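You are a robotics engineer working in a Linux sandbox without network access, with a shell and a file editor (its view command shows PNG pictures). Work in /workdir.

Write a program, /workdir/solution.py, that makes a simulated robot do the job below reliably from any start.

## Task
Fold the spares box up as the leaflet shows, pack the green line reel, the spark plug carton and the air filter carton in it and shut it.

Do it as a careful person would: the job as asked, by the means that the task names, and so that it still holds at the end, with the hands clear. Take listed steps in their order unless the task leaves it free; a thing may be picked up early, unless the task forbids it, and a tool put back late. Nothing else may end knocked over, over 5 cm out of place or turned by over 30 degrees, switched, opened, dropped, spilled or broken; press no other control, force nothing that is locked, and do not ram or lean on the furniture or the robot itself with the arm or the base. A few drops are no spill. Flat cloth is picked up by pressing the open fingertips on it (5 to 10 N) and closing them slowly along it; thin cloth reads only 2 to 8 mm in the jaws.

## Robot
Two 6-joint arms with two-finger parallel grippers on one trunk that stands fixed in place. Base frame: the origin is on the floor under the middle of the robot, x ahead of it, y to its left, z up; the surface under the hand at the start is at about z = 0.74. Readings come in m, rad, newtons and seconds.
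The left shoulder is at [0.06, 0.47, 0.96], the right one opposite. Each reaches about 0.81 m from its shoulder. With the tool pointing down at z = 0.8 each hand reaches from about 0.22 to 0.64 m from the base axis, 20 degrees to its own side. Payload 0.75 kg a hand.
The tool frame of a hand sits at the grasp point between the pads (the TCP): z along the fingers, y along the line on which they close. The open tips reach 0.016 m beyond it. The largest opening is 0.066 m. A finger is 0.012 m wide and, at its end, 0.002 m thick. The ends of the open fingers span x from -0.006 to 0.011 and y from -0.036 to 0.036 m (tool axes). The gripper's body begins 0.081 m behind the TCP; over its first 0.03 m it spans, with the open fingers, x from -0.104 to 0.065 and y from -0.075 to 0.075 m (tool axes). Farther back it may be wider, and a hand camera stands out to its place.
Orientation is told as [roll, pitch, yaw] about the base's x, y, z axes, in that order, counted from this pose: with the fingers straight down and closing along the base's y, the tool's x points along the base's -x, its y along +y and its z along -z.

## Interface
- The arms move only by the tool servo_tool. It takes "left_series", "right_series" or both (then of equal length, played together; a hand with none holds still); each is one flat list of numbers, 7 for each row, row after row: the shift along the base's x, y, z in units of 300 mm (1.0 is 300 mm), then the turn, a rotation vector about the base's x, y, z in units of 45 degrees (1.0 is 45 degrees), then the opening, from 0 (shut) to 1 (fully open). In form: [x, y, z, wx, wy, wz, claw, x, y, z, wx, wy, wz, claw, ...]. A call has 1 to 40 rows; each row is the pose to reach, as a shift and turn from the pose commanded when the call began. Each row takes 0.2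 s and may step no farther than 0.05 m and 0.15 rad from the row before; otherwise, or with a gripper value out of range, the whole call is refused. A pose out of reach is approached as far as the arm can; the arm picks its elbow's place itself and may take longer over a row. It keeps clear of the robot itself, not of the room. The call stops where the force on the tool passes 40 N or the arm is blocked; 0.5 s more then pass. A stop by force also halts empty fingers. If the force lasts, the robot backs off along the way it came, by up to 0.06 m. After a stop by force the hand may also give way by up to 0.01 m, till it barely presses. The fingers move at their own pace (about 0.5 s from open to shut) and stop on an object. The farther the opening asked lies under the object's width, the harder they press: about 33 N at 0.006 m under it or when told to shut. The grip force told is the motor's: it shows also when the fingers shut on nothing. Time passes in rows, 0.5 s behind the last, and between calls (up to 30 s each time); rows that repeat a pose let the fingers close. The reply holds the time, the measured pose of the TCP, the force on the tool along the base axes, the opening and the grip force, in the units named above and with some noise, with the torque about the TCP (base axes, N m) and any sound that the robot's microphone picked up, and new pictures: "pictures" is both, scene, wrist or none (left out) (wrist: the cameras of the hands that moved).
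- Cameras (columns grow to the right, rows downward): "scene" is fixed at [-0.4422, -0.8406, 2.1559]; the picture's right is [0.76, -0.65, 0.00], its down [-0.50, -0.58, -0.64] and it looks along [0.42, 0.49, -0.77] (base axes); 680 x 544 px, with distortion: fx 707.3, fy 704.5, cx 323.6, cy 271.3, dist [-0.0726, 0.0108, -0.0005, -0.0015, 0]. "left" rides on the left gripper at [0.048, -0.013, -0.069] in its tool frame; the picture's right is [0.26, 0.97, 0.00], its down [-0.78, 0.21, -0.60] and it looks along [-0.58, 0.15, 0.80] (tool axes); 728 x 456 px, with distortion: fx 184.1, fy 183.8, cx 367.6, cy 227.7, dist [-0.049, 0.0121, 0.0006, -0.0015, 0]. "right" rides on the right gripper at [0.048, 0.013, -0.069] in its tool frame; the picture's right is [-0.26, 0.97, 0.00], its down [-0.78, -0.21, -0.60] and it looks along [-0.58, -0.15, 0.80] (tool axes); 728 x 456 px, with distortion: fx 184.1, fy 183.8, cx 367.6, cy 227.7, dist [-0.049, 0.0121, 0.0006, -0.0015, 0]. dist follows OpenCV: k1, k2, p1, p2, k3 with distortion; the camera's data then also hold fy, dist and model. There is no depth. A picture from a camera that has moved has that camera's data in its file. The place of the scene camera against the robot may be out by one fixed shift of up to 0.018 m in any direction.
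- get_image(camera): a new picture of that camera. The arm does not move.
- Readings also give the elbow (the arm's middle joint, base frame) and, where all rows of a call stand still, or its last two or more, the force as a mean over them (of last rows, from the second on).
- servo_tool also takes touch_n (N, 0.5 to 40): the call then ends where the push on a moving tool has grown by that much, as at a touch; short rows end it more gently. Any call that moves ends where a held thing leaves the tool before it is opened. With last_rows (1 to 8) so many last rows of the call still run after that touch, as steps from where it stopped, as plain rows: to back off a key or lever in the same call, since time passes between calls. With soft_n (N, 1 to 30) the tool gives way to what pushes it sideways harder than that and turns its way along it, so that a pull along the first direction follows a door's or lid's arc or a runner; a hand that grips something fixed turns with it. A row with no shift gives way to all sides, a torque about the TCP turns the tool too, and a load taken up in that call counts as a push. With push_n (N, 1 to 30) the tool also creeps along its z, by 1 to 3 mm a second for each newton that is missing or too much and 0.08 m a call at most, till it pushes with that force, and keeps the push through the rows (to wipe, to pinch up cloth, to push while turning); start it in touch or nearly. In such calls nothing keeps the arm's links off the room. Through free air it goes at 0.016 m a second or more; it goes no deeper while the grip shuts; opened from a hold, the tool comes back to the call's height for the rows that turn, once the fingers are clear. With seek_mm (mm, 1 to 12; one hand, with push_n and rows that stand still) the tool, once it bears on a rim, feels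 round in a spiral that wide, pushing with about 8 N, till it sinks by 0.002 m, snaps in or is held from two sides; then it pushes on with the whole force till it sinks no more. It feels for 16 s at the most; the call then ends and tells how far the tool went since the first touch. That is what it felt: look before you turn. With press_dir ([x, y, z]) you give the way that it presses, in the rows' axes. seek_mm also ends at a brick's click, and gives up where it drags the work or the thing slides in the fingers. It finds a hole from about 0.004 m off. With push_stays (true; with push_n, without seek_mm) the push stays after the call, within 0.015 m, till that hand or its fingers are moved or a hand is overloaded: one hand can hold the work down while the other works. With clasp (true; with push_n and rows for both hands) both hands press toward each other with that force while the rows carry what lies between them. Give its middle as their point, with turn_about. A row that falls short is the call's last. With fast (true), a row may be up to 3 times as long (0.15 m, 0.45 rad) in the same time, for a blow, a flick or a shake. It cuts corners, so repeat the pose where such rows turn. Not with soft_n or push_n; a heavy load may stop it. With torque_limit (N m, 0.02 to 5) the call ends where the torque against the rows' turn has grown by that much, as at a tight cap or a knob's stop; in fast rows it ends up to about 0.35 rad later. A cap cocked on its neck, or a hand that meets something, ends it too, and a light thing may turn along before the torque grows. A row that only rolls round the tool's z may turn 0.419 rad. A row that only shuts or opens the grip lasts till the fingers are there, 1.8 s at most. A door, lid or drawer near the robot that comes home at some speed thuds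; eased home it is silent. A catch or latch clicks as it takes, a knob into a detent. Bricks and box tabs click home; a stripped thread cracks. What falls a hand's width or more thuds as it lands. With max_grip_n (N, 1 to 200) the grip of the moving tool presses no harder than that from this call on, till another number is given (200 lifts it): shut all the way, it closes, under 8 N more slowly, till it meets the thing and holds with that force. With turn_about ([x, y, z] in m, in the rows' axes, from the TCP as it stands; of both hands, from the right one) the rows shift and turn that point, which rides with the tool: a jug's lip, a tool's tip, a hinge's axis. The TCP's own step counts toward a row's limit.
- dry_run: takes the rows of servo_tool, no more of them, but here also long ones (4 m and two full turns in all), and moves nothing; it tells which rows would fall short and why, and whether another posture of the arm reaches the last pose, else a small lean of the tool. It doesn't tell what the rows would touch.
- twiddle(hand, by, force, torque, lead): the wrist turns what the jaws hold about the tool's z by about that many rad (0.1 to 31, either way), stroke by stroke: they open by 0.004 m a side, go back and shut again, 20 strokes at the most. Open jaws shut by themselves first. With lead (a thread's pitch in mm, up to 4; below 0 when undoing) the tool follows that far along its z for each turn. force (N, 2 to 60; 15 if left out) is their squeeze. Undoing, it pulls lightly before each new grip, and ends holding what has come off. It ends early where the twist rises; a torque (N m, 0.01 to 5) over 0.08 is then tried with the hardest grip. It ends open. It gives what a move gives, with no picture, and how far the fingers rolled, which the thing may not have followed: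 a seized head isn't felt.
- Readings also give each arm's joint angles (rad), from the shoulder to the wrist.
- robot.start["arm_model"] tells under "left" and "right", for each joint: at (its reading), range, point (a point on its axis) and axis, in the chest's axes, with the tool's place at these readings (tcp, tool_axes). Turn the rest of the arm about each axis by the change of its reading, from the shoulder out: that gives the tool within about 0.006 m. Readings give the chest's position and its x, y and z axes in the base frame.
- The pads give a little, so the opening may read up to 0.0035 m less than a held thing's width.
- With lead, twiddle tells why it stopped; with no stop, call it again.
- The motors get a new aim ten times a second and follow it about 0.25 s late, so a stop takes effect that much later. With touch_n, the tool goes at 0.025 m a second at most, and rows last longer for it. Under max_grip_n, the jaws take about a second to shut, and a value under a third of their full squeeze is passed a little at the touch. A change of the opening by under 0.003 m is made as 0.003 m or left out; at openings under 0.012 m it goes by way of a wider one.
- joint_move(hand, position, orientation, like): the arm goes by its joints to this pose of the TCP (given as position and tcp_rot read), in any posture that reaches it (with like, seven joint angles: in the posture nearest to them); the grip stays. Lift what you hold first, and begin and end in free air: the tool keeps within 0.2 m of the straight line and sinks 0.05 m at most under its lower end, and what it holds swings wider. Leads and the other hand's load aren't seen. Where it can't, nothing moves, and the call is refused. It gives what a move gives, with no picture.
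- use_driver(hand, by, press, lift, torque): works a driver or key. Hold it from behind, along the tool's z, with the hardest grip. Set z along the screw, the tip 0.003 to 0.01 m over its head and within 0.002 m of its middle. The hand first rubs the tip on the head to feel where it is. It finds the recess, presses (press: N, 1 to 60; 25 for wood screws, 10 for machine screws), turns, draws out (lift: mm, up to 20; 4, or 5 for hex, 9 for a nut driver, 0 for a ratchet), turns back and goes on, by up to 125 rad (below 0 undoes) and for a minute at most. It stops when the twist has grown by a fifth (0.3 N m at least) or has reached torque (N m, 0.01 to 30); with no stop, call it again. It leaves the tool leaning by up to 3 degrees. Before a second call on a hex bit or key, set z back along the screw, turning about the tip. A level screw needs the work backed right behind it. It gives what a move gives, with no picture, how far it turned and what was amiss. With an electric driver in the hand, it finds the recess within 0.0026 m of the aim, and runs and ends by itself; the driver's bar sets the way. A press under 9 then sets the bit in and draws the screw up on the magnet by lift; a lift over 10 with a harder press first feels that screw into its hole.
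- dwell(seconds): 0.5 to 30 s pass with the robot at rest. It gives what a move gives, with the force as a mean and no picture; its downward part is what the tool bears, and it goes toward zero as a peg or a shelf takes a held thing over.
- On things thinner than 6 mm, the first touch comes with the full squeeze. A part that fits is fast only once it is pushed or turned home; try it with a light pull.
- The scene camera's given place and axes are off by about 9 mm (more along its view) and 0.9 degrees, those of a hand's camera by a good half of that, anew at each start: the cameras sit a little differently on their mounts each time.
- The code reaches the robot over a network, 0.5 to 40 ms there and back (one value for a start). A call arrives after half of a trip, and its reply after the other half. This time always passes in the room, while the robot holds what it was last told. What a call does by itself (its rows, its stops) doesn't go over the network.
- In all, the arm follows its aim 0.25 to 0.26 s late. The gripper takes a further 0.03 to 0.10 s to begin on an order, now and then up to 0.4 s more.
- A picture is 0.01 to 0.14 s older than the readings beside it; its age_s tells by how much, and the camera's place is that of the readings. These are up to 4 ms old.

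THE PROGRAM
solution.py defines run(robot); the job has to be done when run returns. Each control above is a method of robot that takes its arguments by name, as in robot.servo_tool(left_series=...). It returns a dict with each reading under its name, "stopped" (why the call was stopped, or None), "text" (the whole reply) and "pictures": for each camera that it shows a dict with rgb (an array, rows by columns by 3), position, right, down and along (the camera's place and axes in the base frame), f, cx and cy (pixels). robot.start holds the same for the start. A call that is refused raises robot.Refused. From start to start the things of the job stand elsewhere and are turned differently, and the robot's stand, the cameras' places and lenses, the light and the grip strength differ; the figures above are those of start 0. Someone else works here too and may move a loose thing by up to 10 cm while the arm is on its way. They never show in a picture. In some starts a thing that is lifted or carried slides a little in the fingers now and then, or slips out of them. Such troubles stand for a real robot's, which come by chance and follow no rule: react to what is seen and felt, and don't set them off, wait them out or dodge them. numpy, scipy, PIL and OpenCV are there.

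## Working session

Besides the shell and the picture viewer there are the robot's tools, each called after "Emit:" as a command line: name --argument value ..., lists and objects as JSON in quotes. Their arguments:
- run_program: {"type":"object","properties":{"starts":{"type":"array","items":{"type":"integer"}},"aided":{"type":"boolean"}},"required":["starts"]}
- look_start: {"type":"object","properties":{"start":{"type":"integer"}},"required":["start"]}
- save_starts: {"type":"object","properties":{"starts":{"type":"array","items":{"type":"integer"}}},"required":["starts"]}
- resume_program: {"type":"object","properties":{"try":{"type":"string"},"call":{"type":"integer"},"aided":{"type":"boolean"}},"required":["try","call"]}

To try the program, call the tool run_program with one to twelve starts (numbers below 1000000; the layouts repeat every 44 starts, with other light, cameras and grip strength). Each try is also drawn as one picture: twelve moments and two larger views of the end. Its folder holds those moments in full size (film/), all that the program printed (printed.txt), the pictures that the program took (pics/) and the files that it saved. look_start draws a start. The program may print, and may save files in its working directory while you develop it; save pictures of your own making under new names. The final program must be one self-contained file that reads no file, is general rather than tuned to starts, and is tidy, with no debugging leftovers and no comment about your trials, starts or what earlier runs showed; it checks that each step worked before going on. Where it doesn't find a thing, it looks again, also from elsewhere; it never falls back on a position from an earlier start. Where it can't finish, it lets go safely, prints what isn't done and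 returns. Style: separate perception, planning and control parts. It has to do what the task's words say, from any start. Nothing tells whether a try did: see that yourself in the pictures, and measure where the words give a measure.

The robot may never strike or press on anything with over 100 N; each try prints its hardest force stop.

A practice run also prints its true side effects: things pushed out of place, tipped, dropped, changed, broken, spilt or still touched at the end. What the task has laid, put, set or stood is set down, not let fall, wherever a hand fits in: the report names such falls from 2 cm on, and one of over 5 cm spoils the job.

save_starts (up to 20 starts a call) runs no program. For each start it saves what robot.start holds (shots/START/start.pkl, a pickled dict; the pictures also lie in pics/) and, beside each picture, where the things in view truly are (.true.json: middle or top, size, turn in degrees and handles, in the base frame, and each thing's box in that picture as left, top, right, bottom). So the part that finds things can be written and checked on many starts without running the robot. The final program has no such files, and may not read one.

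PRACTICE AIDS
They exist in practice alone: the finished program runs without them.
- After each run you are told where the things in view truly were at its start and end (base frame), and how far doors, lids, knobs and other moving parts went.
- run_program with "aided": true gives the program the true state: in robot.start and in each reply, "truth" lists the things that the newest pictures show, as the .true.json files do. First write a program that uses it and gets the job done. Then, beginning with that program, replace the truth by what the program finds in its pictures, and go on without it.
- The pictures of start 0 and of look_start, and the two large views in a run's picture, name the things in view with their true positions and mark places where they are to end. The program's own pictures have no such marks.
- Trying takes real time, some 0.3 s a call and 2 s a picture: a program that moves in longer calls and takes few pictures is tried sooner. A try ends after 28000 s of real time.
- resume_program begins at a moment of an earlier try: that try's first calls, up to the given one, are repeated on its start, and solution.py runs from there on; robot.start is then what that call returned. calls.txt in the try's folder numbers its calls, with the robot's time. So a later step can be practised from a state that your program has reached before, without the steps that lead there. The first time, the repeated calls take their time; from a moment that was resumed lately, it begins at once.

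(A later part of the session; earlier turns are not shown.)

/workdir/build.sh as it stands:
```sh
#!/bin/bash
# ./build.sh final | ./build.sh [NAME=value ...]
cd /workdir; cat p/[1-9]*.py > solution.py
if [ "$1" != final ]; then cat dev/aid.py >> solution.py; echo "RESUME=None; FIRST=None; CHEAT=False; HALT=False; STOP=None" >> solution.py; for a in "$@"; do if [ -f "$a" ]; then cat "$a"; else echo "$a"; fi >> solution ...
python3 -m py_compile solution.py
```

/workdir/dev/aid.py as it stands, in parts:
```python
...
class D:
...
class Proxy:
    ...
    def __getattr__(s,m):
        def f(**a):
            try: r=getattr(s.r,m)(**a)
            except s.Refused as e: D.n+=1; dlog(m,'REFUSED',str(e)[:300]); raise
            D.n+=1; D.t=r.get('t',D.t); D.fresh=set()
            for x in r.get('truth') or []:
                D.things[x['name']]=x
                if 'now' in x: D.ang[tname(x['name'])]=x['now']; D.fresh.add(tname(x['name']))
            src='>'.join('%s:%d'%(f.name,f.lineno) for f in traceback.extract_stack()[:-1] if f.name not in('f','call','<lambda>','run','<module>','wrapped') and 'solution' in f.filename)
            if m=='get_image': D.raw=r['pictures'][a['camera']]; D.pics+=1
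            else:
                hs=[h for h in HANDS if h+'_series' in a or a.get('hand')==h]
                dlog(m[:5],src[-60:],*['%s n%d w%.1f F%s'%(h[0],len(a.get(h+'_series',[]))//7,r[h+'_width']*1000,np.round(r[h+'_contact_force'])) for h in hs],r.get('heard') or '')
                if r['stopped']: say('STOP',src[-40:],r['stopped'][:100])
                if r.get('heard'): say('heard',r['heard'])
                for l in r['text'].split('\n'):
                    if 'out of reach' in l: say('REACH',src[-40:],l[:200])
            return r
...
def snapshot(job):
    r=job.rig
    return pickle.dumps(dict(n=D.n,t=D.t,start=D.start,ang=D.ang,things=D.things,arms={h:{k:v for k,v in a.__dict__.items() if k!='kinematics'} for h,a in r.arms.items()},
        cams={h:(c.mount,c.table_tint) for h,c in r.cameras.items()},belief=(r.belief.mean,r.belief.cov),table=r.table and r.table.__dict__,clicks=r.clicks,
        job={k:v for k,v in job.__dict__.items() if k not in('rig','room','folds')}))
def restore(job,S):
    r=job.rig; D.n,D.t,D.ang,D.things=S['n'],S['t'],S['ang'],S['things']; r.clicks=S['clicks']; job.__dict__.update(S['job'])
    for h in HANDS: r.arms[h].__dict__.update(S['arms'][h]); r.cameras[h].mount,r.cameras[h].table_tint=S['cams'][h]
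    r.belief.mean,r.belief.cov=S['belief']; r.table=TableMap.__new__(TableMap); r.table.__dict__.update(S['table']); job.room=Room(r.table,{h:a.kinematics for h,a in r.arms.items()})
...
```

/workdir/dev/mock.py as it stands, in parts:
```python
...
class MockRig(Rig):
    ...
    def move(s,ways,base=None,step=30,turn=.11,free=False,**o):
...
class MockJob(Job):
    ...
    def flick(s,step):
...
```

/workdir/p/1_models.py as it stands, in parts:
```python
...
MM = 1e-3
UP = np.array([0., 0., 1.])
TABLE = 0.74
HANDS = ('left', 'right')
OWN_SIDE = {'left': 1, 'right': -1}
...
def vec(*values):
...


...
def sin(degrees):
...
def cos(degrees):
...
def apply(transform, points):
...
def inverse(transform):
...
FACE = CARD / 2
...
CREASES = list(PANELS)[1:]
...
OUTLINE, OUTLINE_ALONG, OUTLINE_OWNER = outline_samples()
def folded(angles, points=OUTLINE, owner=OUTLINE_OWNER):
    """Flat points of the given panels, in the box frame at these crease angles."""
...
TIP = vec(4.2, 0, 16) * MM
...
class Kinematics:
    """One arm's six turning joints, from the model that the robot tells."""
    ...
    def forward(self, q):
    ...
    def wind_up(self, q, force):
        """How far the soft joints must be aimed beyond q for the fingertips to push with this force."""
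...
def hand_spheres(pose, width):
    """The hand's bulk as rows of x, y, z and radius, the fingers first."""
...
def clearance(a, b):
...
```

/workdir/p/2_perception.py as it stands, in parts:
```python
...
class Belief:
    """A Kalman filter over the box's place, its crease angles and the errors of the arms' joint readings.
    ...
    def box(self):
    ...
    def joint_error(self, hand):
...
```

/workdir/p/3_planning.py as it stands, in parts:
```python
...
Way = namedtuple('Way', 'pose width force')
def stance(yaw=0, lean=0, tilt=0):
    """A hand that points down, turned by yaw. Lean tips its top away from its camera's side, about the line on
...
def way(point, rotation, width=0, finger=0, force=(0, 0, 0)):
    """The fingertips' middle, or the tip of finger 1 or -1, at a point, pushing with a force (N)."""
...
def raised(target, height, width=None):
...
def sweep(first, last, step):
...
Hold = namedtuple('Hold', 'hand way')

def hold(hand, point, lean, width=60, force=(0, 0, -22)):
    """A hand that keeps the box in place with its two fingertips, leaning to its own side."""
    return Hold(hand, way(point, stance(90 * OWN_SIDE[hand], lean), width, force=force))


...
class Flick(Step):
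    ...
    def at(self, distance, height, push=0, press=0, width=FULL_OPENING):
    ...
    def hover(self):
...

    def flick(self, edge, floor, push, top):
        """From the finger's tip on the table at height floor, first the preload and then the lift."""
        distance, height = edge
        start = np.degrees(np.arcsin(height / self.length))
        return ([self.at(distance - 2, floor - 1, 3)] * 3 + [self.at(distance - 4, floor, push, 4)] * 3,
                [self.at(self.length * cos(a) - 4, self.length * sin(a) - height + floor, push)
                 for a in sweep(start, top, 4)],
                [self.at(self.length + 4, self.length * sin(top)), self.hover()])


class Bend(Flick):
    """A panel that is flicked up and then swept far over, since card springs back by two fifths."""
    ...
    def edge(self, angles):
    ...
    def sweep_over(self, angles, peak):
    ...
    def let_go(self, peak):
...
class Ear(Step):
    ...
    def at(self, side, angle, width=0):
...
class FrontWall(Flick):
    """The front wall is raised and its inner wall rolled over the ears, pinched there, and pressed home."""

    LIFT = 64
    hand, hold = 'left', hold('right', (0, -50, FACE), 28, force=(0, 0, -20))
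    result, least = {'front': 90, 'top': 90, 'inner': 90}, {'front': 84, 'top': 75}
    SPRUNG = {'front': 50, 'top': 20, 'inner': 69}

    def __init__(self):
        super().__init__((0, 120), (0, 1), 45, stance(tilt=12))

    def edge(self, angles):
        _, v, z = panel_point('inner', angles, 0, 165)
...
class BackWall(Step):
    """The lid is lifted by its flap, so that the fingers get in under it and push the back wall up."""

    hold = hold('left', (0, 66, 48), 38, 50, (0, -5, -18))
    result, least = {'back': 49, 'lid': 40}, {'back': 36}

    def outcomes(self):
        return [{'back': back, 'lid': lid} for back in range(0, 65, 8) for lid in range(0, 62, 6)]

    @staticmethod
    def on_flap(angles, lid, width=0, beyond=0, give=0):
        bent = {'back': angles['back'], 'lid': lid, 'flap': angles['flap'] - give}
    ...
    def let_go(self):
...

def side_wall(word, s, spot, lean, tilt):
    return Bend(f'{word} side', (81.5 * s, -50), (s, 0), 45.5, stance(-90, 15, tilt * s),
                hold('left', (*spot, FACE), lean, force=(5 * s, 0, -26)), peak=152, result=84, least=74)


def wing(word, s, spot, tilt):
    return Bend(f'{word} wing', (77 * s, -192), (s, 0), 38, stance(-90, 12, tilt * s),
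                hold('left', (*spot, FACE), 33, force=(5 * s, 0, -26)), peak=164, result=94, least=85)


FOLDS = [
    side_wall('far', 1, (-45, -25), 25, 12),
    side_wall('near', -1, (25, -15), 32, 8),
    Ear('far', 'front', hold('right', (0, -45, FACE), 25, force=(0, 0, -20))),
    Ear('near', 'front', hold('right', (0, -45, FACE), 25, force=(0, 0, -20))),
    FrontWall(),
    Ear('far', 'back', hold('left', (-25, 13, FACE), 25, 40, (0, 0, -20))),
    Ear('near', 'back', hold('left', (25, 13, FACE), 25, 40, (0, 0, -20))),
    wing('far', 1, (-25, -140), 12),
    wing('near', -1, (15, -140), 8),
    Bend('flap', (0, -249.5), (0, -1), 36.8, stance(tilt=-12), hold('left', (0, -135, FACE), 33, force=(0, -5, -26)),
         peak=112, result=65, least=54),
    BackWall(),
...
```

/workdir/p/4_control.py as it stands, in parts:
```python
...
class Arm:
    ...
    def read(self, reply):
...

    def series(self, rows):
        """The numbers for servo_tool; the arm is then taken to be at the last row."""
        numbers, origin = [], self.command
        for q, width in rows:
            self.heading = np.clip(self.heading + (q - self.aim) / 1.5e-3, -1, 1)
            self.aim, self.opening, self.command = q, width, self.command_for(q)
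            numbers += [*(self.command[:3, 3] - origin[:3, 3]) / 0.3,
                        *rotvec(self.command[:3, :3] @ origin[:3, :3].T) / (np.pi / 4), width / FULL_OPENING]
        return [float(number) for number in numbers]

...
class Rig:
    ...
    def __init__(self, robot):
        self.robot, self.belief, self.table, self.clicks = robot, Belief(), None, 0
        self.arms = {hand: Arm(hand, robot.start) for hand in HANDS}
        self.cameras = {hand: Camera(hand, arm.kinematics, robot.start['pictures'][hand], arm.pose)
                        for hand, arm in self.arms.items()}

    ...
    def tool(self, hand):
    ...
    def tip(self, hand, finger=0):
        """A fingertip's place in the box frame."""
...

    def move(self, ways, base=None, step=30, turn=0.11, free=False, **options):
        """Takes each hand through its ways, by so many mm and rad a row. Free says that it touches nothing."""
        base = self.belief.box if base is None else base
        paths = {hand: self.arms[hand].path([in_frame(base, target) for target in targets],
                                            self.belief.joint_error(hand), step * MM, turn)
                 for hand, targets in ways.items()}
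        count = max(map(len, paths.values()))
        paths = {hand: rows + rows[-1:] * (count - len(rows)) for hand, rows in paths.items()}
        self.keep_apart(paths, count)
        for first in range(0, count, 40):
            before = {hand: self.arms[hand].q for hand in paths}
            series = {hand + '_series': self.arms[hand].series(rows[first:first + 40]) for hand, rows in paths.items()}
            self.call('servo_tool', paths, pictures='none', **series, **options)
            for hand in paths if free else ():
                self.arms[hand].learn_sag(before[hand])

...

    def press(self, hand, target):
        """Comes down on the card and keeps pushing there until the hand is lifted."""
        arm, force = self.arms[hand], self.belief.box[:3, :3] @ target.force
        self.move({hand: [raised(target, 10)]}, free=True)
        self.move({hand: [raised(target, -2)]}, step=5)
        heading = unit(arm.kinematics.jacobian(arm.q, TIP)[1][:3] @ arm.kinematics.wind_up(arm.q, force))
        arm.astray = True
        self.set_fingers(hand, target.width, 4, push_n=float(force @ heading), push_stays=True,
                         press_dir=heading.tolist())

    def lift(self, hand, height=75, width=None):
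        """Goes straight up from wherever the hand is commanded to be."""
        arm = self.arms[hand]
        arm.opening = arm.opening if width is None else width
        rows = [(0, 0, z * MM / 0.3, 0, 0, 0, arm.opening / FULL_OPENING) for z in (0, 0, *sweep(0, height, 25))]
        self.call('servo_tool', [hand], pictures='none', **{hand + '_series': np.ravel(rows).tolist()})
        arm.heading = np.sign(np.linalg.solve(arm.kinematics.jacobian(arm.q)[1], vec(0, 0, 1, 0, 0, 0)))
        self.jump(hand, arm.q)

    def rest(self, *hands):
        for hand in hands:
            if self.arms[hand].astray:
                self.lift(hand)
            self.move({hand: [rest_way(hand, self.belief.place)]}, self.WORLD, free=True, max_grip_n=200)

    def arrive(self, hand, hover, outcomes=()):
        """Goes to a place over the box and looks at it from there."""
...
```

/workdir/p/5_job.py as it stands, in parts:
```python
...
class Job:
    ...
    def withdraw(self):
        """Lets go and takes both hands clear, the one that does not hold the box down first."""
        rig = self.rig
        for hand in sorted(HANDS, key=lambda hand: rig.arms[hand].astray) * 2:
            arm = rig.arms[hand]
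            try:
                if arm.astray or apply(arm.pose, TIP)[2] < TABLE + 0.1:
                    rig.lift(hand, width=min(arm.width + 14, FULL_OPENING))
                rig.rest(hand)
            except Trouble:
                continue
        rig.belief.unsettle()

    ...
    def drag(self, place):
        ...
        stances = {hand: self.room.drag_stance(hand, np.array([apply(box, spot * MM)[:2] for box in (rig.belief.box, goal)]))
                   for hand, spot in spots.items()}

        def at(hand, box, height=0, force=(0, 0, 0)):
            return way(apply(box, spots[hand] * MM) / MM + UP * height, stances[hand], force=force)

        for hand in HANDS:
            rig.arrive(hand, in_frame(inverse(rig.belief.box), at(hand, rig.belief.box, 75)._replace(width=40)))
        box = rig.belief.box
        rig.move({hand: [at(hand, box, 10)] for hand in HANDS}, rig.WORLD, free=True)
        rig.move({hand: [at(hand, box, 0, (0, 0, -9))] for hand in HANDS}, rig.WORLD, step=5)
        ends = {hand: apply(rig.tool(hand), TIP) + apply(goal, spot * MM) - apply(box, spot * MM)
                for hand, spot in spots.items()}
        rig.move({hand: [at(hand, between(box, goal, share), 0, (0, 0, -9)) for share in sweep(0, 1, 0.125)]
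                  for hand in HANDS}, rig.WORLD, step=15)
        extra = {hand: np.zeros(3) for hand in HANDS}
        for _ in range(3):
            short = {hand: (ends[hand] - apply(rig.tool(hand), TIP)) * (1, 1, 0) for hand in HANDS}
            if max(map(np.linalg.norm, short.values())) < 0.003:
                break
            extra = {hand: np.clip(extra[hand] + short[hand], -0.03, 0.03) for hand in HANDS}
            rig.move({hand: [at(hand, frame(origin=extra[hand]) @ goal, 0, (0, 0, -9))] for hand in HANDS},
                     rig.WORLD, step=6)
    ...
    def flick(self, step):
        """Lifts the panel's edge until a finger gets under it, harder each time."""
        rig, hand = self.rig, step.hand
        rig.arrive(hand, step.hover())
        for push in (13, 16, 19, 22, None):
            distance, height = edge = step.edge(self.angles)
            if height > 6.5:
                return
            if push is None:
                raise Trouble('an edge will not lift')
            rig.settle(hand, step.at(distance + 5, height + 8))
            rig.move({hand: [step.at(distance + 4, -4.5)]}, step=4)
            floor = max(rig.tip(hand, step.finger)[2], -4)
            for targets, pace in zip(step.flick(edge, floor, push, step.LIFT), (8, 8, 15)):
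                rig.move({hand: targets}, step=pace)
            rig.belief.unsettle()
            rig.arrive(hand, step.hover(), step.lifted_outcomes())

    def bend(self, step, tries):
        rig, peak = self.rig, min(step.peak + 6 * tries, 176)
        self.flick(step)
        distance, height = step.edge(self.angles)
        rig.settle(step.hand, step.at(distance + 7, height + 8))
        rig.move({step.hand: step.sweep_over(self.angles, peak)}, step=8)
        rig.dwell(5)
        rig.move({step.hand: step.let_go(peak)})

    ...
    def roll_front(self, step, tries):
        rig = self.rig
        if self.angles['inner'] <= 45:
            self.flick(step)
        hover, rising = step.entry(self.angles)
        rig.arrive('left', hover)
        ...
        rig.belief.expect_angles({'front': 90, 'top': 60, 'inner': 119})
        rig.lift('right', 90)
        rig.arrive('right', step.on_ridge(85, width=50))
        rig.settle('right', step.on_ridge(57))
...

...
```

View /workdir/runs/065_start8/film.png

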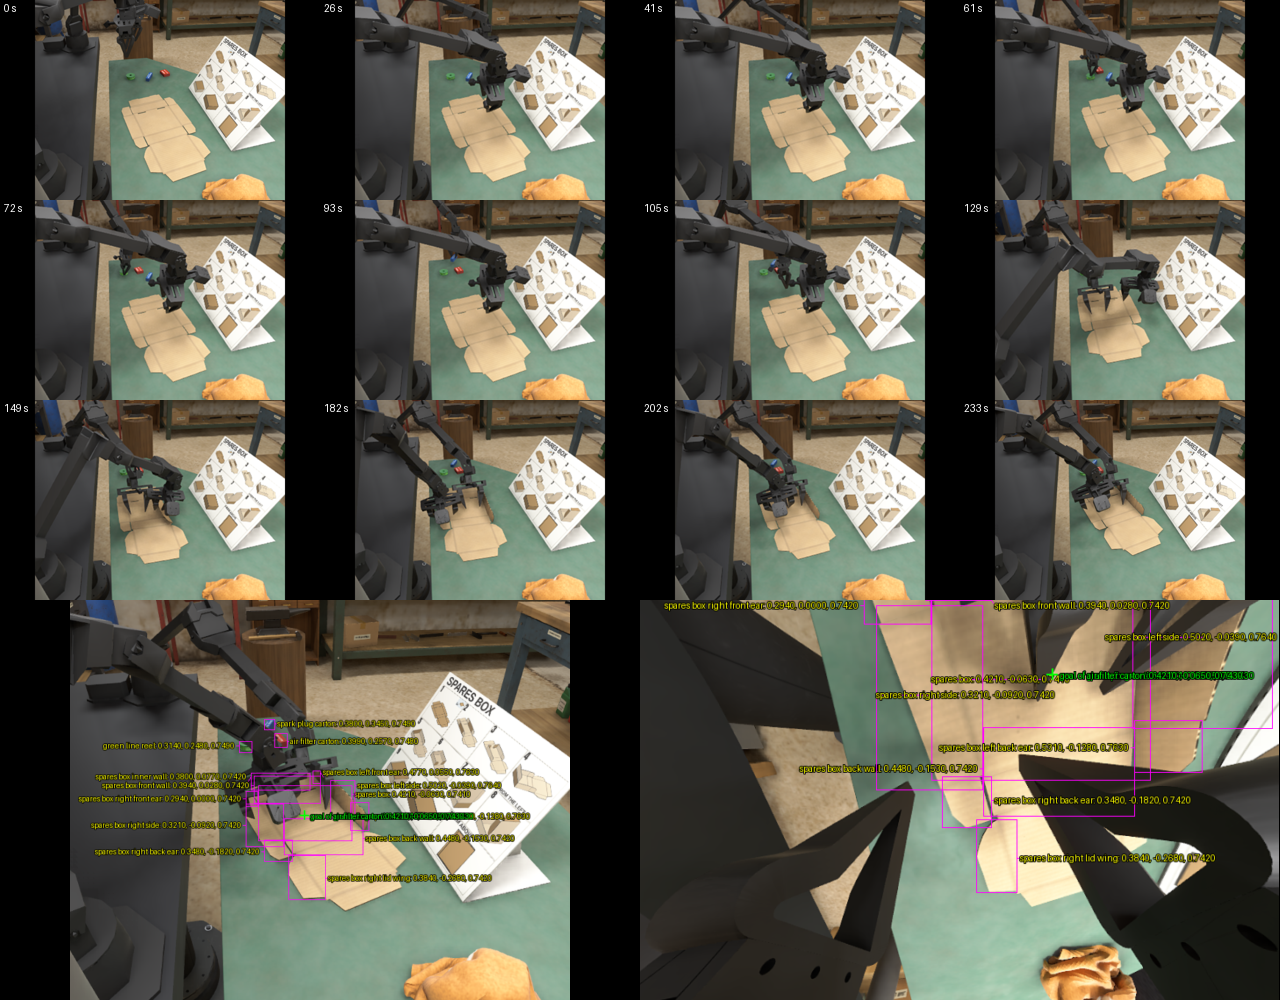

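```bash
cd /workdir; for r in 044 045 046; do echo == $r; grep -E "anchor|zt|before|set box" runs/${r}_start8/printed.txt | cut -c1-170; done; grep -v -E "raise_back:31[013]|shut:3[34]" /tmp/mock.txt | head -60
```

```text
== 044
9 anchor l tips [ -29.2 -138.9    5.4] [  31.9 -137.8    6.4] err [ 1.1 -2.9  6.2] F [ 2.1 -0.1 16.6]
   26 set box [0.376, 0.003, 0.742] 174.0 0 wing+=101 wing-=101 flap=1
   45 set box [0.375, 0.003, 0.742] 175.0 0 wing+=101 wing-=101 flap=10
== 045
11 anchor l tips [ -28.5 -139.2    5.5] [  32.6 -138.3    6.7] err [ 1.8 -3.5  6.5] F [ 1.4  3.6 17.8]
   before 10
   17 set box [0.375, 0.0, 0.742] 175.0 0 flap=101 wing+=101 wing-=101
25 anchor l tips [-79.7 -29.1   3.8] [-18.3 -29.    4.7] err [ 0.8 -3.6  4.9] F [-0.6 -2.  16.9]
   before 0
   zt 1.0 x-c -0.2 [17.1  1.4  0.2]
   before 22
   41 set box [0.37, 0.005, 0.741] 171.0 0 flap=101 wing+=101 wing-=101 back ear+=-7 side+=83 front ear+=-11
== 046
10 anchor l tips [ 1.  13.6  2.2] [59.9 14.4  3.9] err [-0.  -0.6  3.5] F [ 1.5  4.3 21. ]
   before 0
   zt 0.7 x-c -38.5 [-3.5 -2.6  4.4]
   before 0
   zt 0.9 x-c -2.4 [-16.8  -5.6   5.9]
   before 40
   34 set box [0.375, 0.007, 0.741] 173.0 0 side-=85 back ear+=-7 back ear-=-12 side+=83 front ear-=-11 wing+=101 wing-=101 front ear+=-7
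42 anchor r tips [ 30.2 -38.4   5.6] [-30.  -38.7   4.4] err [-0.1  5.9  5.1] F [-0.1 -1.  15.7]
   49 set box [0.358, 0.024, 0.741] 177.0 0 side-=84 back ear+=-7 back ear-=-12 side+=83 front ear-=-11 wing+=101 wing-=101 inner=1
   56 set box [0.367, 0.018, 0.741] 172.0 0 side-=86 back ear+=-7 back ear-=-12 side+=83 front ear-=-2 wing+=101 wing-=101 inner=1
0 cpu 31 sim 690 s pics 102 calls 325 plug(0.38 0.29) line(0.29 0.29) filter(0.34 0.37) drag(far side 0.335 -0.070 -2) drag(near side 0.375 0.050 6) drag(far back ear 0.325 -0.010 12) filter(0.29 0.01) line(0.30 -0.04) plug(0.36 -0.01)
    folding the front            right body-card      -0.2 fold:222>roll_front:289
    packing the green line reel  left body-card        1.8 put_down:144
    packing the green line reel  left body-card        1.8 put_down:147
    packing the green line reel  left body-card       -0.0 put_down:153
    packing the green line reel  turn                 -0.6 pack:320
1 cpu 32 sim 694 s pics 102 calls 325 plug(0.38 0.21) filter(0.46 0.21) line(0.29 0.21) drag(far side 0.320 -0.100 0) drag(near side 0.365 -0.030 8) drag(far wing 0.330 0.010 14) filter(0.30 0.02) line(0.31 -0.02) plug(0.37 0.01)
    packing the green line reel  left body-card        1.7 put_down:144
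    packing the green line reel  left body-card        1.7 put_down:147
    packing the green line reel  left body-card       -0.2 put_down:153
2 cpu 33 sim 669 s pics 98 calls 317 filter(0.39 0.26) plug(0.48 0.24) line(0.30 0.24) drag(far side 0.400 -0.050 -4) drag(far front ear 0.355 -0.000 4) filter(0.32 0.02) line(0.33 -0.03) plug(0.39 -0.00)
    packing the green line reel  left body-card        1.7 put_down:144
    packing the green line reel  left body-card        1.7 put_down:147
    packing the green line reel  left body-card       -0.2 put_down:153
3 cpu 33 sim 666 s pics 98 calls 317 filter(0.38 0.24) line(0.29 0.24) plug(0.38 0.33) drag(far side 0.380 -0.070 6) drag(far front ear 0.355 -0.000 4) filter(0.32 0.02) line(0.33 -0.03) plug(0.39 -0.00)
    packing the green line reel  left body-card        1.7 put_down:144
    packing the green line reel  left body-card        1.7 put_down:147
    packing the green line reel  left body-card       -0.2 put_down:153
4 cpu 33 sim 696 s pics 106 calls 333 plug(0.38 0.25) line(0.29 0.25) filter(0.38 0.34) drag(far side 0.325 -0.060 -2) drag(near side 0.380 -0.100 2) drag(far front ear 0.355 0.010 -2) drag(near wing 0.350 0.030 10) filter(0.32 0.05) line(0.33 -0.00) plug(0.39 0.03)
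    packing the green line reel  left body-card        1.8 put_down:144
    packing the green line reel  left body-card        1.8 put_down:147
    packing the green line reel  left body-card       -0.1 put_down:153
    packing the green line reel  turn                 -3.4 pack:320
5 cpu 32 sim 669 s pics 98 calls 317 line(0.33 0.24) plug(0.42 0.24) filter(0.38 0.32) drag(far side 0.380 -0.070 6) drag(far front ear 0.355 -0.000 4) filter(0.32 0.02) line(0.33 -0.03) plug(0.39 -0.00)
    packing the green line reel  left body-card        1.7 put_down:144
    packing the green line reel  left body-card        1.7 put_down:147
    packing the green line reel  left body-card       -0.2 put_down:153
6 cpu 28 sim 680 s pics 98 calls 319 plug(0.38 0.19) line(0.29 0.19) filter(0.47 0.19) drag(far side 0.355 -0.060 14) drag(far wing 0.350 0.030 10) filter(0.32 0.05) line(0.33 -0.00) plug(0.39 0.03)
    folding the near front ear   left roll            -4.3 swing_ear:261
    folding the near front ear   left roll            -4.3 swing_ear:263
    packing the green line reel  left body-card        1.8 put_down:144
    packing the green line reel  left body-card        1.8 put_down:147
    packing the green line reel  left body-card       -0.0 put_down:153
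    packing the green line reel  turn                 -3.4 pack:320
7 cpu 34 sim 670 s pics 98 calls 317 line(0.38 0.24) filter(0.47 0.24) plug(0.38 0.33) drag(far side 0.385 -0.090 4) drag(far front ear 0.355 -0.000 4) filter(0.32 0.02) line(0.33 -0.03) plug(0.39 -0.00)
    packing the green line reel  left body-card        1.7 put_down:144
    packing the green line reel  left body-card        1.7 put_down:147
    packing the green line reel  left body-card       -0.2 put_down:153
8 cpu 33 sim 675 s pics 98 calls 318 filter(0.40 0.26) line(0.31 0.24) plug(0.38 0.35) drag(far side 0.380 -0.100 4) drag(far front ear 0.355 -0.000 6) filter(0.32 0.02) line(0.33 -0.03) plug(0.39 -0.00)
    packing the green line reel  left body-card        1.7 put_down:144
    packing the green line reel  left body-card        1.7 put_down:147
    packing the green line reel  left body-card       -0.2 put_down:153
9 cpu 34 sim 691 s pics 102 calls 325 plug(0.38 0.22) filter(0.47 0.22) line(0.29 0.22) drag(far side 0.330 -0.100 0) drag(near side 0.365 -0.030 10) drag(far wing 0.335 0.010 12) filter(0.30 0.03) line(0.31 -0.02) plug(0.37 0.01)
    packing the green line reel  left body-card        1.8 put_down:144
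    packing the green line reel  left body-card        1.8 put_down:147
    packing the green line reel  left body-card       -0.1 put_down:153
    packing the green line reel  turn                 -1.2 pack:320
10 cpu 34 sim 704 s pics 106 calls 334 line(0.38 0.23) plug(0.29 0.23) filter(0.47 0.23) drag(far side 0.320 -0.100 12) drag(near side 0.365 -0.100 4) drag(far front ear 0.345 -0.010 0) drag(near wing 0.325 -0.000 14) filter(0.29 0.01) line(0.30 -0.03) plug(0.36 0.00)
    packing the green line reel  left body-card        1.8 put_down:144
    packing the green line reel  left body-card        1.8 put_down:147
    packing the green line reel  left body-card       -0.0 put_down:153
11 cpu 29 sim 688 s pics 102 calls 325 plug(0.38 0.32) filter(0.32 0.38) line(0.26 0.32) drag(near side 0.375 0.080 0) drag(front 0.340 0.020 0) drag(near wing 0.335 0.050 12) filter(0.30 0.07) line(0.31 0.02) plug(0.37 0.05)
    packing the green line reel  left body-card        1.8 put_down:144
    packing the green line reel  left body-card        1.8 put_down:147
    packing the green line reel  left body-card       -0.1 put_down:153
    packing the green line reel  turn                 -6.7 pack:320
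12 cpu 31 sim 667 s pics 98 calls 317 plug(0.38 0.24) line(0.29 0.24) filter(0.47 0.24) drag(far side 0.365 -0.100 14) drag(far front ear 0.355 -0.000 4) filter(0.32 0.02) line(0.33 -0.03) plug(0.39 -0.00)
    packing the green line reel  left body-card        1.7 put_down:144
    packing the green line reel  left body-card        1.7 put_down:147
    packing the green line reel  left body-card       -0.2 put_down:153
```

```bash
cd /workdir; cat > t21.py <<'E'
exec(open('plib.py').read())
def clear(step,angles):
    S=hand_spheres(step.hold.way.pose,step.hold.way.width); a={**angles,step.crease:15}
    W=[step.hover(),step.at(step.length+5,0)]+step.flick(step.edge(angles),0,13,52)[1]+step.sweep_over(a,step.peak)+step.let_go(step.peak)
    c=min(clearance(S,hand_spheres(w.pose,w.width)) for w in W)
    card=np.concatenate([folded(angles,OUTLINE+np.cross(UP,OUTLINE_ALONG)*d*MM) for d in (0,15)]); card=card[card[:,2]>.008]
    k=min(clearance(S,np.c_[P,np.zeros(len(P))]) for P in [np.r_[card,[[9,9,9]]]]+[(lambda P:P[P[:,2]>.008])(folded({**angles,step.crease:x})) for x in(90,120,step.peak)])
    return c*1000,k*1000
A={k:0 for k in CREASES}
for name,s,hu,L,peak,ang,vs,us,rl,tl in(('far side',1,81.5,45.5,152,{},(-50,-35),(-45,-55),(15,),12),('near side',-1,81.5,45.5,152,{'far side':84},(-50,-35),(25,35),(15,22),8),
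   ('far wing',1,77,38,164,{},(-192,),(-25,-40),(12,20),12),('near wing',-1,77,38,164,{'far wing':94},(-192,),(15,30),(12,20),8)):
  for v in vs[:1]:
   for u in us:
    for w in (60,40):
     for r in rl:
      for lean in (25,33):
        o=[]
        for dv in (0,10,20,30,40):
            st=Bend(name,(hu*s,v),(s,0),L,stance(-90,r,tl*s),hold('left',(u,v+dv,FACE),lean,w),peak,84,74); c,k=clear(st,{**A,**ang}); o.append('%3.0f'%c)
        print(name,'v',v,'u',u,'w',w,'rlean',r,'llean',lean,' '.join(o),'card %.0f'%k)
E
python3 t21.py
```

```text
far side v -50 u -45 w 60 rlean 15 llean 25  16  22  28  36  43 card 36
far side v -50 u -45 w 60 rlean 15 llean 33  20  27  35  42  50 card 34
far side v -50 u -45 w 40 rlean 15 llean 25  16  22  28  36  43 card 45
far side v -50 u -45 w 40 rlean 15 llean 33  27  33  41  49  56 card 42
far side v -50 u -55 w 60 rlean 15 llean 25  22  29  35  42  49 card 45
far side v -50 u -55 w 60 rlean 15 llean 33  27  33  41  49  56 card 42
far side v -50 u -55 w 40 rlean 15 llean 25  24  29  35  42  49 card 53
far side v -50 u -55 w 40 rlean 15 llean 33  34  40  47  54  62 card 52
near side v -50 u 25 w 60 rlean 15 llean 25  -0   7  15  22  30 card 3
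near side v -50 u 25 w 60 rlean 15 llean 33   8  15  23  33  42 card 1
near side v -50 u 25 w 60 rlean 22 llean 25   5  13  20  28  36 card 3
near side v -50 u 25 w 60 rlean 22 llean 33   8  15  24  33  42 card 1
near side v -50 u 25 w 40 rlean 15 llean 25  -0   7  15  22  30 card 12
near side v -50 u 25 w 40 rlean 15 llean 33  12  19  26  34  43 card 11
near side v -50 u 25 w 40 rlean 22 llean 25   8  13  20  28  36 card 12
near side v -50 u 25 w 40 rlean 22 llean 33  13  21  28  36  45 card 11
near side v -50 u 35 w 60 rlean 15 llean 25   5  11  19  27  36 card -6
near side v -50 u 35 w 60 rlean 15 llean 33  12  21  28  36  45 card -8
near side v -50 u 35 w 60 rlean 22 llean 25   9  18  26  34  41 card -6
near side v -50 u 35 w 60 rlean 22 llean 33  13  21  28  36  45 card -8
near side v -50 u 35 w 40 rlean 15 llean 25   5  11  19  27  36 card 3
near side v -50 u 35 w 40 rlean 15 llean 33  17  25  33  40  48 card 1
near side v -50 u 35 w 40 rlean 22 llean 25  13  21  27  34  41 card 3
near side v -50 u 35 w 40 rlean 22 llean 33  19  27  34  42  50 card 1
far wing v -192 u -25 w 60 rlean 12 llean 25  -6   1   9  18  27 card 29
far wing v -192 u -25 w 60 rlean 12 llean 33   5  13  22  31  40 card 30
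far wing v -192 u -25 w 60 rlean 20 llean 25   4  11  19  26  34 card 29
far wing v -192 u -25 w 60 rlean 20 llean 33   5  13  22  32  41 card 30
far wing v -192 u -25 w 40 rlean 12 llean 25  -6   1   9  18  27 card 38
far wing v -192 u -25 w 40 rlean 12 llean 33   7  15  23  32  40 card 39
far wing v -192 u -25 w 40 rlean 20 llean 25   6  13  19  26  34 card 38
far wing v -192 u -25 w 40 rlean 20 llean 33  13  19  27  35  44 card 39
far wing v -192 u -40 w 60 rlean 12 llean 25   5  11  18  25  34 card 43
far wing v -192 u -40 w 60 rlean 12 llean 33  14  22  30  37  46 card 44
far wing v -192 u -40 w 60 rlean 20 llean 25  12  20  28  36  43 card 43
far wing v -192 u -40 w 60 rlean 20 llean 33  16  23  30  38  46 card 44
far wing v -192 u -40 w 40 rlean 12 llean 25   5  11  18  25  34 card 51
far wing v -192 u -40 w 40 rlean 12 llean 33  16  22  30  38  47 card 52
far wing v -192 u -40 w 40 rlean 20 llean 25  15  22  30  36  43 card 51
far wing v -192 u -40 w 40 rlean 20 llean 33  22  29  37  44  52 card 52
near wing v -192 u 15 w 60 rlean 12 llean 25 -14  -5   5  13  21 card 12
near wing v -192 u 15 w 60 rlean 12 llean 33  -0   9  17  26  31 card 12
near wing v -192 u 15 w 60 rlean 20 llean 25  -2   4  11  20  29 card 12
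near wing v -192 u 15 w 60 rlean 20 llean 33   0  10  20  29  37 card 12
near wing v -192 u 15 w 40 rlean 12 llean 25 -14  -5   5  13  21 card 22
near wing v -192 u 15 w 40 rlean 12 llean 33   1   9  17  26  31 card 22
near wing v -192 u 15 w 40 rlean 20 llean 25  -2   4  11  20  29 card 22
near wing v -192 u 15 w 40 rlean 20 llean 33   4  13  22  31  37 card 22
near wing v -192 u 30 w 60 rlean 12 llean 25  -7   0   9  17  27 card -0
near wing v -192 u 30 w 60 rlean 12 llean 33   6  14  23  32  41 card 0
near wing v -192 u 30 w 60 rlean 20 llean 25   5  13  20  28  35 card -0
near wing v -192 u 30 w 60 rlean 20 llean 33   8  15  24  33  42 card 0
near wing v -192 u 30 w 40 rlean 12 llean 25  -7   0   9  17  27 card 8
near wing v -192 u 30 w 40 rlean 12 llean 33   6  14  23  32  41 card 8
near wing v -192 u 30 w 40 rlean 20 llean 25   5  13  20  28  35 card 8
near wing v -192 u 30 w 40 rlean 20 llean 33  14  22  29  37  46 card 8
```

```bash
cd /workdir; python3 - <<'E'
import re
def sub(f,a,b):
    s=open(f).read(); assert s.count(a)==1,(f,a,s.count(a)); open(f,'w').write(s.replace(a,b))
P='p/3_planning.py'; C='p/4_control.py'; J='p/5_job.py'
sub(P,'''def hold(hand, point, lean, width=60, force=(0, 0, -22)):
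    """A hand that keeps the box in place with its two fingertips, leaning to its own side."""
    return Hold(hand, way(point, stance(90 * OWN_SIDE[hand], lean), width, force=force))''','''def hold(hand, point, lean, width=60, force=(0, 0, -24)):
    """A hand that keeps the box in place with its two fingertips, leaning to its own side."""
    return Hold(hand, way(point + UP * 4 * sin(lean), stance(90 * OWN_SIDE[hand], lean), width, force=force))''')
sub(P,'''    def flick(self, edge, floor, push, top):
        """From the finger's tip on the table at height floor, first the preload and then the lift."""
        distance, height = edge
        start = np.degrees(np.arcsin(height / self.length))
        return ([self.at(distance - 2, floor - 1, 3)] * 3 + [self.at(distance - 4, floor, push, 4)] * 3,
                [self.at(self.length * cos(a) - 4, self.length * sin(a) - height + floor, push)
                 for a in sweep(start, top, 4)],
                [self.at(self.length + 4, self.length * sin(top)), self.hover()])
''','''    def place_of(self, tip):
        return (tip[:2] - self.hinge) @ self.out, tip[2]

    def counter(self, push):
        """The holding hand's force; the table's friction takes the rest of the push."""
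        return self.hold.way.force + vec(*self.out, 0) * 0.6 * push

    def preload(self, distance, floor, push):
        return [self.at(distance - 2, floor - 1, 3)] * 3 + [self.at(distance - 3, floor, push, 4)] * 3

    def lifting(self, edge, touch, push):
        """The arc of the edge, begun from where the finger touches it."""
        start = np.degrees(np.arcsin(edge[1] / self.length))
        return [self.at(*(touch + self.length * vec(cos(a) - cos(start), sin(a) - sin(start))), push)
                for a in sweep(start, self.LIFT, 4)]

    def leaving(self):
        return [self.at(self.length + 4, self.length * sin(self.LIFT)), self.hover()]
''')
sub(P,'''def side_wall(word, s, spot, lean, tilt):
    return Bend(f'{word} side', (81.5 * s, -50), (s, 0), 45.5, stance(-90, 15, tilt * s),
                hold('left', (*spot, FACE), lean, force=(5 * s, 0, -26)), peak=152, result=84, least=74)


def wing(word, s, spot, tilt):
    return Bend(f'{word} wing', (77 * s, -192), (s, 0), 38, stance(-90, 12, tilt * s),
                hold('left', (*spot, FACE), 33, force=(5 * s, 0, -26)), peak=164, result=94, least=85)
''','''def side_wall(word, s, holder, tilt):
    return Bend(f'{word} side', (81.5 * s, -45), (s, 0), 45.5, stance(-90, 15, tilt * s), holder,
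                peak=152, result=84, least=74)


def wing(word, s, holder, tilt):
    return Bend(f'{word} wing', (77 * s, -180), (s, 0), 38, stance(-90, 14, tilt * s), holder,
                peak=164, result=94, least=85)
''')
sub(P,'''    side_wall('far', 1, (-45, -25), 25, 12),
    side_wall('near', -1, (25, -15), 32, 8),''','''    side_wall('far', 1, hold('left', (-45, -38, FACE), 28), 12),
    side_wall('near', -1, hold('left', (25, -32, FACE), 33, 44), 8),''')
sub(P,'''    wing('far', 1, (-25, -140), 12),
    wing('near', -1, (15, -140), 8),
    Bend('flap', (0, -249.5), (0, -1), 36.8, stance(tilt=-12), hold('left', (0, -135, FACE), 33, force=(0, -5, -26)),
''','''    wing('far', 1, hold('left', (-25, -152, FACE), 33), 12),
    wing('near', -1, hold('left', (15, -152, FACE), 33, 48), 8),
    Bend('flap', (0, -249.5), (0, -1), 36.8, stance(tilt=-12), hold('left', (0, -135, FACE), 33),
''')
s=open(P).read(); s=s.replace("25, force=(0, 0, -20))","25, force=(0, 0, -18))").replace("25, 40, (0, 0, -20))","25, 40, (0, 0, -18))").replace("28, force=(0, 0, -20))","28)").replace("(0, -5, -18))","(0, -4, -15))"); open(P,'w').write(s)
sub(C,'''    def series(self, rows):''','''    def pushing(self, force, count):
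        """Rows that leave a hand where it touches something, and bring its push to this force."""
        goal = self.q + self.kinematics.wind_up(self.q, force)
        return [(self.aim + (goal - self.aim) * min(row / 4, 1), self.opening) for row in range(1, max(count, 4) + 1)]

    def series(self, rows):''')
sub(C,"self.robot, self.belief, self.table, self.clicks = robot, Belief(), None, 0","self.robot, self.belief, self.table, self.holder, self.clicks = robot, Belief(), None, None, 0")
sub(C,'''    def move(self, ways, base=None, step=30, turn=0.11, free=False, **options):
        """Takes each hand through its ways, by so many mm and rad a row. Free says that it touches nothing."""''','''    def move(self, ways, base=None, step=30, turn=0.11, free=False, hold=None, **options):
        """Takes each hand through its ways, by so many mm and rad a row. Free says that it touches nothing.
        Hold is a new force for the hand that holds the box."""''')
sub(C,'''        count = max(map(len, paths.values()))
''','''        if hold is not None:
            paths[self.holder] = self.arms[self.holder].pushing(base[:3, :3] @ hold, 0)
        count = max(map(len, paths.values()))
''')
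sub(C,'''    def pushing(self, force, count):''','''    def pushing(self, force):''')
sub(C,'''        return [(self.aim + (goal - self.aim) * min(row / 4, 1), self.opening) for row in range(1, max(count, 4) + 1)]''','''        return [(self.aim + (goal - self.aim) * share, self.opening) for share in sweep(0, 1, 0.2)]''')
sub(C,"pushing(base[:3, :3] @ hold, 0)","pushing(base[:3, :3] @ hold)")
s=open(C).read(); a=s.index('    def press(self'); b=s.index('    def lift(self')
s=s[:a]+'''    def press(self, hand, target):
        """Comes down on the card and holds it there until the hand is sent to rest."""
        self.move({hand: [raised(target, 10)]}, free=True)
        self.move({hand: [raised(target, -1)]}, step=5)
        self.holder = hand
        for share in (0.5, 1):
            self.move({}, hold=target.force * share)

    def let_go(self, height=75):
        hand, self.holder = self.holder, None
        here = Way(self.tool(hand), self.arms[hand].opening, np.zeros(3))
        self.move({hand: [raised(here, 2)] * 2 + [raised(here, height)]}, self.WORLD, step=20)

'''+s[b:]; open(C,'w').write(s)
sub(C,'''            if self.arms[hand].astray:
                self.lift(hand)
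''','''            if self.arms[hand].astray:
                self.lift(hand)
            if hand == self.holder:
                self.let_go()
''')
sub(C,'''        arm.opening = arm.opening if width is None else width
''','''        arm.opening = arm.opening if width is None else width
        self.holder = None if hand == self.holder else self.holder
''')
sub(J,"key=lambda hand: rig.arms[hand].astray) * 2:","key=lambda hand: hand == rig.holder) * 2:")
sub(J,"if arm.astray or apply(arm.pose, TIP)[2] < TABLE + 0.1:","if hand != rig.holder and apply(arm.pose, TIP)[2] < TABLE + 0.1:")
sub(J,"for push in (13, 16, 19, 22, None):","for push in (15, 17, 19, 21, None):")
sub(J,'''            for targets, pace in zip(step.flick(edge, floor, push, step.LIFT), (8, 8, 15)):
                rig.move({hand: targets}, step=pace)
''','''            rig.move({hand: step.preload(distance, floor, push)}, step=8, hold=step.counter(push))
            touch = vec(step.place_of(rig.tip(hand, step.finger))[0], floor)
            if touch[0] > distance - 15:
                rig.move({hand: step.lifting(edge, touch, push)}, step=8)
            rig.move({hand: step.leaving()}, step=15, hold=step.counter(0))
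''')
sub(J,"rig.move({step.hand: step.sweep_over(self.angles, peak)}, step=8)","rig.move({step.hand: step.sweep_over(self.angles, peak)}, step=8, hold=step.counter(5))")
sub(J,"        rig.lift('right', 90)\n","        rig.let_go(90)\n")
sub(J,'''        box = rig.belief.box
        rig.move({hand: [at(hand, box, 10)] for hand in HANDS}, rig.WORLD, free=True)
        rig.move({hand: [at(hand, box, 0, (0, 0, -9))] for hand in HANDS}, rig.WORLD, step=5)
        ends = {hand: apply(rig.tool(hand), TIP) + apply(goal, spot * MM) - apply(box, spot * MM)
                for hand, spot in spots.items()}
''','''        box = rig.belief.box
        rig.move({hand: [at(hand, box, 10)] for hand in HANDS}, rig.WORLD, free=True)
        rig.move({hand: [at(hand, box)] for hand in HANDS}, rig.WORLD, step=5)
        ends = {hand: apply(rig.tool(hand), TIP) + apply(goal, spot * MM) - apply(box, spot * MM)
                for hand, spot in spots.items()}
        rig.move({hand: [at(hand, box, 0, (0, 0, -9))] for hand in HANDS}, rig.WORLD, step=5)
''')
sub('dev/aid.py',"clicks=r.clicks,","clicks=r.clicks,holder=r.holder,")
sub('dev/aid.py',"r.clicks=S['clicks'];","r.clicks=S['clicks']; r.holder=S.get('holder');")
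sub('dev/aid.py',"src='>'.join('%s:%d'%(f.name,f.lineno) for f in traceback.extract_stack()[:-1] if f.name not in('f','call','<lambda>','run','<module>','wrapped')","src='>'.join('%s:%d'%(f.name,f.lineno) for f in traceback.extract_stack()[:-1] if f.name not in('f','call','<lambda>','run','<module>','wrapped','move','carry_out','fold')")
sub('dev/aid.py',"np.round(r[h+'_contact_force'])) for h in hs],","np.round(r[h+'_contact_force']))+(' tip%s'%np.round(apply(inverse(D.rig.belief.box)@D.rig.arms[h].kinematics.forward(np.array(r[h+'_joint angles'])[Kinematics.USED]+D.rig.belief.joint_error(h)),TIP)*1000) if D.rig else '') for h in hs],")
E
cat > ed.py <<'E'
P='p/3_planning.py'; C='p/4_control.py'; J='p/5_job.py'; M='p/1_models.py'; V='p/2_perception.py'; A='dev/aid.py'
def sub(f,a,b):
    s=open(f).read(); assert s.count(a)==1,(f,a,s.count(a)); open(f,'w').write(s.replace(a,b))
def span(f,a,b,new):
    s=open(f).read(); i=s.index(a); j=s.index(b,i+1); open(f,'w').write(s[:i]+new+s[j:])
E
pkill -f mock.py; grep -E "TROUBLE|hands|bench|leaflet|spare |reach|table|finger-card|roll  " /tmp/mock.txt | grep -v "shut:3[34]" | head -20;  python3 dev/mock.py 8 | grep -v -E "raise_back|shut:"; ./build.sh CHEAT=True HALT=True "RESUME='065_start8'"
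```

```text
    folding the near front ear   left roll            -4.3 swing_ear:261
    folding the near front ear   left roll            -4.3 swing_ear:263
  TROUBLE making room for the box there is no way to move the air filter carton ['park:157']
    folding the far side         left leaflet         -3.6 drag:187
  TROUBLE folding the far side the left hand cannot reach far enough ['fold:79', 'fold:224', 'rest:200', 'let_go:183', 'move:42', 'move:120', 'path:32']
8 cpu 10 sim 116 s pics 21 calls 66 filter(0.41 0.26) line(0.32 0.24) plug(0.38 0.34) drag(far side 0.380 -0.100 4)
    folding the far side         left body-table     -21.1 flick:246
    folding the far side         left body-card      -22.5 flick:246
    folding the far side         left body-table     -55.1 flick:250
    folding the far side         left body-card      -27.8 flick:250
    folding the far side         left body-table     -87.5 bend:259
    folding the far side         left body-card      -30.2 bend:259
```

Emit:
resume_program --try "065_start8" --call 72 --aided true

```text
start 8: the program ran to its end; ended at 329 s after 137 calls; force stops 0; side effects: spares box is still touched; spares box right front ear is still touched; picture: runs/066_start8/film.png
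truly, at the start (base frame, m): spares box middle [0.425, -0.163, 0.741], turned -169.0 degrees; green line reel middle [0.348, 0.196, 0.749], turned -109.0 degrees; spares box inside top [0.425, -0.165, 0.743], turned -169.0 degrees; spark plug carton middle [0.446, 0.175, 0.749], turned -116.0 degrees; air filter carton middle [0.539, 0.202, 0.748], turned -74.0 degrees; spares box inner wall middle [0.397, -0.02, 0.741], turned to 0.0 degrees (shut 90.0, open 0.0); spares box right side middle [0.323, -0.183, 0.741], turned to 0.0 degrees (shut 90.0, open 0.0); spares box right front ear middle [0.304, -0.088, 0.741], turned to -0.0 degrees (shut 90.0, open 0.0); spares box wall top middle [0.402, -0.045, 0.741], turned to -0.0 degrees (shut 90.0, open 0.0); spares box front wall middle [0.407, -0.071, 0.741], turned to -0.0 degrees (shut 90.0, open 0.0); spares box right back ear middle [0.341, -0.275, 0.741], turned to 0.0 degrees (shut 90.0, open 0.0); spares box left front ear middle [0.509, -0.048, 0.741], turned to -0.0 degrees (shut 90.0, open 0.0); spares box back wall middle [0.443, -0.256, 0.741], turned to -0.0 degrees (shut 90.0, open 0.0); spares box left side middle [0.527, -0.143, 0.741], turned to 0.0 degrees (shut 90.0, open 0.0); spares box right lid wing middle [0.369, -0.364, 0.741], turned to 0.0 degrees (shut 90.0, open 0.0); spares box left back ear middle [0.545, -0.235, 0.741], turned to 0.0 degrees (shut 90.0, open 0.0)
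truly, at the end (base frame, m): spares box middle [0.377, 0.0, 0.741], turned 178.0 degrees; green line reel middle [0.314, 0.248, 0.749], turned -109.0 degrees; spares box inside top [0.377, -0.002, 0.743], turned 178.0 degrees; spark plug carton middle [0.38, 0.345, 0.749], turned -116.0 degrees; air filter carton middle [0.399, 0.257, 0.748], turned -75.0 degrees; spares box right front ear middle [0.282, 0.094, 0.764], turned to -36.6 degrees (shut 90.0, open 0.0); spares box back wall middle [0.375, -0.094, 0.741], turned to 0.0 degrees (shut 90.0, open 0.0); spares box left back ear middle [0.46, -0.096, 0.764], turned to -3.3 degrees (shut 90.0, open 0.0); spares box right side middle [0.296, 0.003, 0.764], turned to 90.4 degrees (shut 90.0, open 0.0); spares box left side middle [0.462, -0.002, 0.764], turned to 82.8 degrees (shut 90.0, open 0.0); spares box right back ear middle [0.278, -0.086, 0.764], turned to -36.4 degrees (shut 90.0, open 0.0); spares box front wall middle [0.38, 0.094, 0.742], turned to 0.0 degrees (shut 90.0, open 0.0); spares box wall top middle [0.381, 0.12, 0.742], turned to -0.0 degrees (shut 90.0, open 0.0); spares box inner wall middle [0.381, 0.146, 0.742], turned to 0.0 degrees (shut 90.0, open 0.0); spares box lid middle [0.372, -0.183, 0.741], turned to -0.0 degrees (shut 90.0, open 0.0); spares box left front ear middle [0.435, 0.068, 0.767], turned to 86.7 degrees (shut 90.0, open 0.0)
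truly, parts that move: spares box inner wall turns from 90 (shut) to 0 (open) degrees: 0 at the start, 0 to 0.1 on the way, 0 at the end; spares box right side turns from 90 (shut) to 0 (open) degrees: 0 at the start, 0 to 157.9 on the way, 90.4 at the end; spares box right front ear turns from 90 (shut) to 0 (open) degrees: -0 at the start, -69.5 to -0 on the way, -36.6 at the end; spares box wall top turns from 90 (shut) to 0 (open) degrees: -0 at the start, -0 to -0 on the way, -0 at the end; spares box front wall turns from 90 (shut) to 0 (open) degrees: -0 at the start, -0 to 0.1 on the way, 0 at the end; spares box right back ear turns from 90 (shut) to 0 (open) degrees: 0 at the start, -69.4 to 0.1 on the way, -36.4 at the end; spares box left front ear turns from 90 (shut) to 0 (open) degrees: -0 at the start, -17.9 to 150.2 on the way, 86.7 at the end; spares box back wall turns from 90 (shut) to 0 (open) degrees: -0 at the start, -0 to 0.1 on the way, 0 at the end
resumed ('folding the far side', 0) 100.8 100.8
116 far side@72 72s 0.397 -0.043 -5 FFE=-3 FS=83 FBE=-3
161 off [ 1. -1.  1.] NFE 1/-36
161 near side@116 74s 0.390 -0.035 -4 NS=91 NFE=-36 NBE=-36
163 off [ 2. -1.  1.] NS 100/91
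179 off [ 1. -1.  1.] NBE -1/-36
197 far front ear@161 60s 0.376 -0.001 -2 FFE=87
209 TROUBLE folding the near front ear 0 the left hand cannot reach far enough fold:1658>swing_ear:1706>move:1342>path:1254
209 near front ear@197 22s 0.377 0.000 -2 
209 END t=329 pics=26
```

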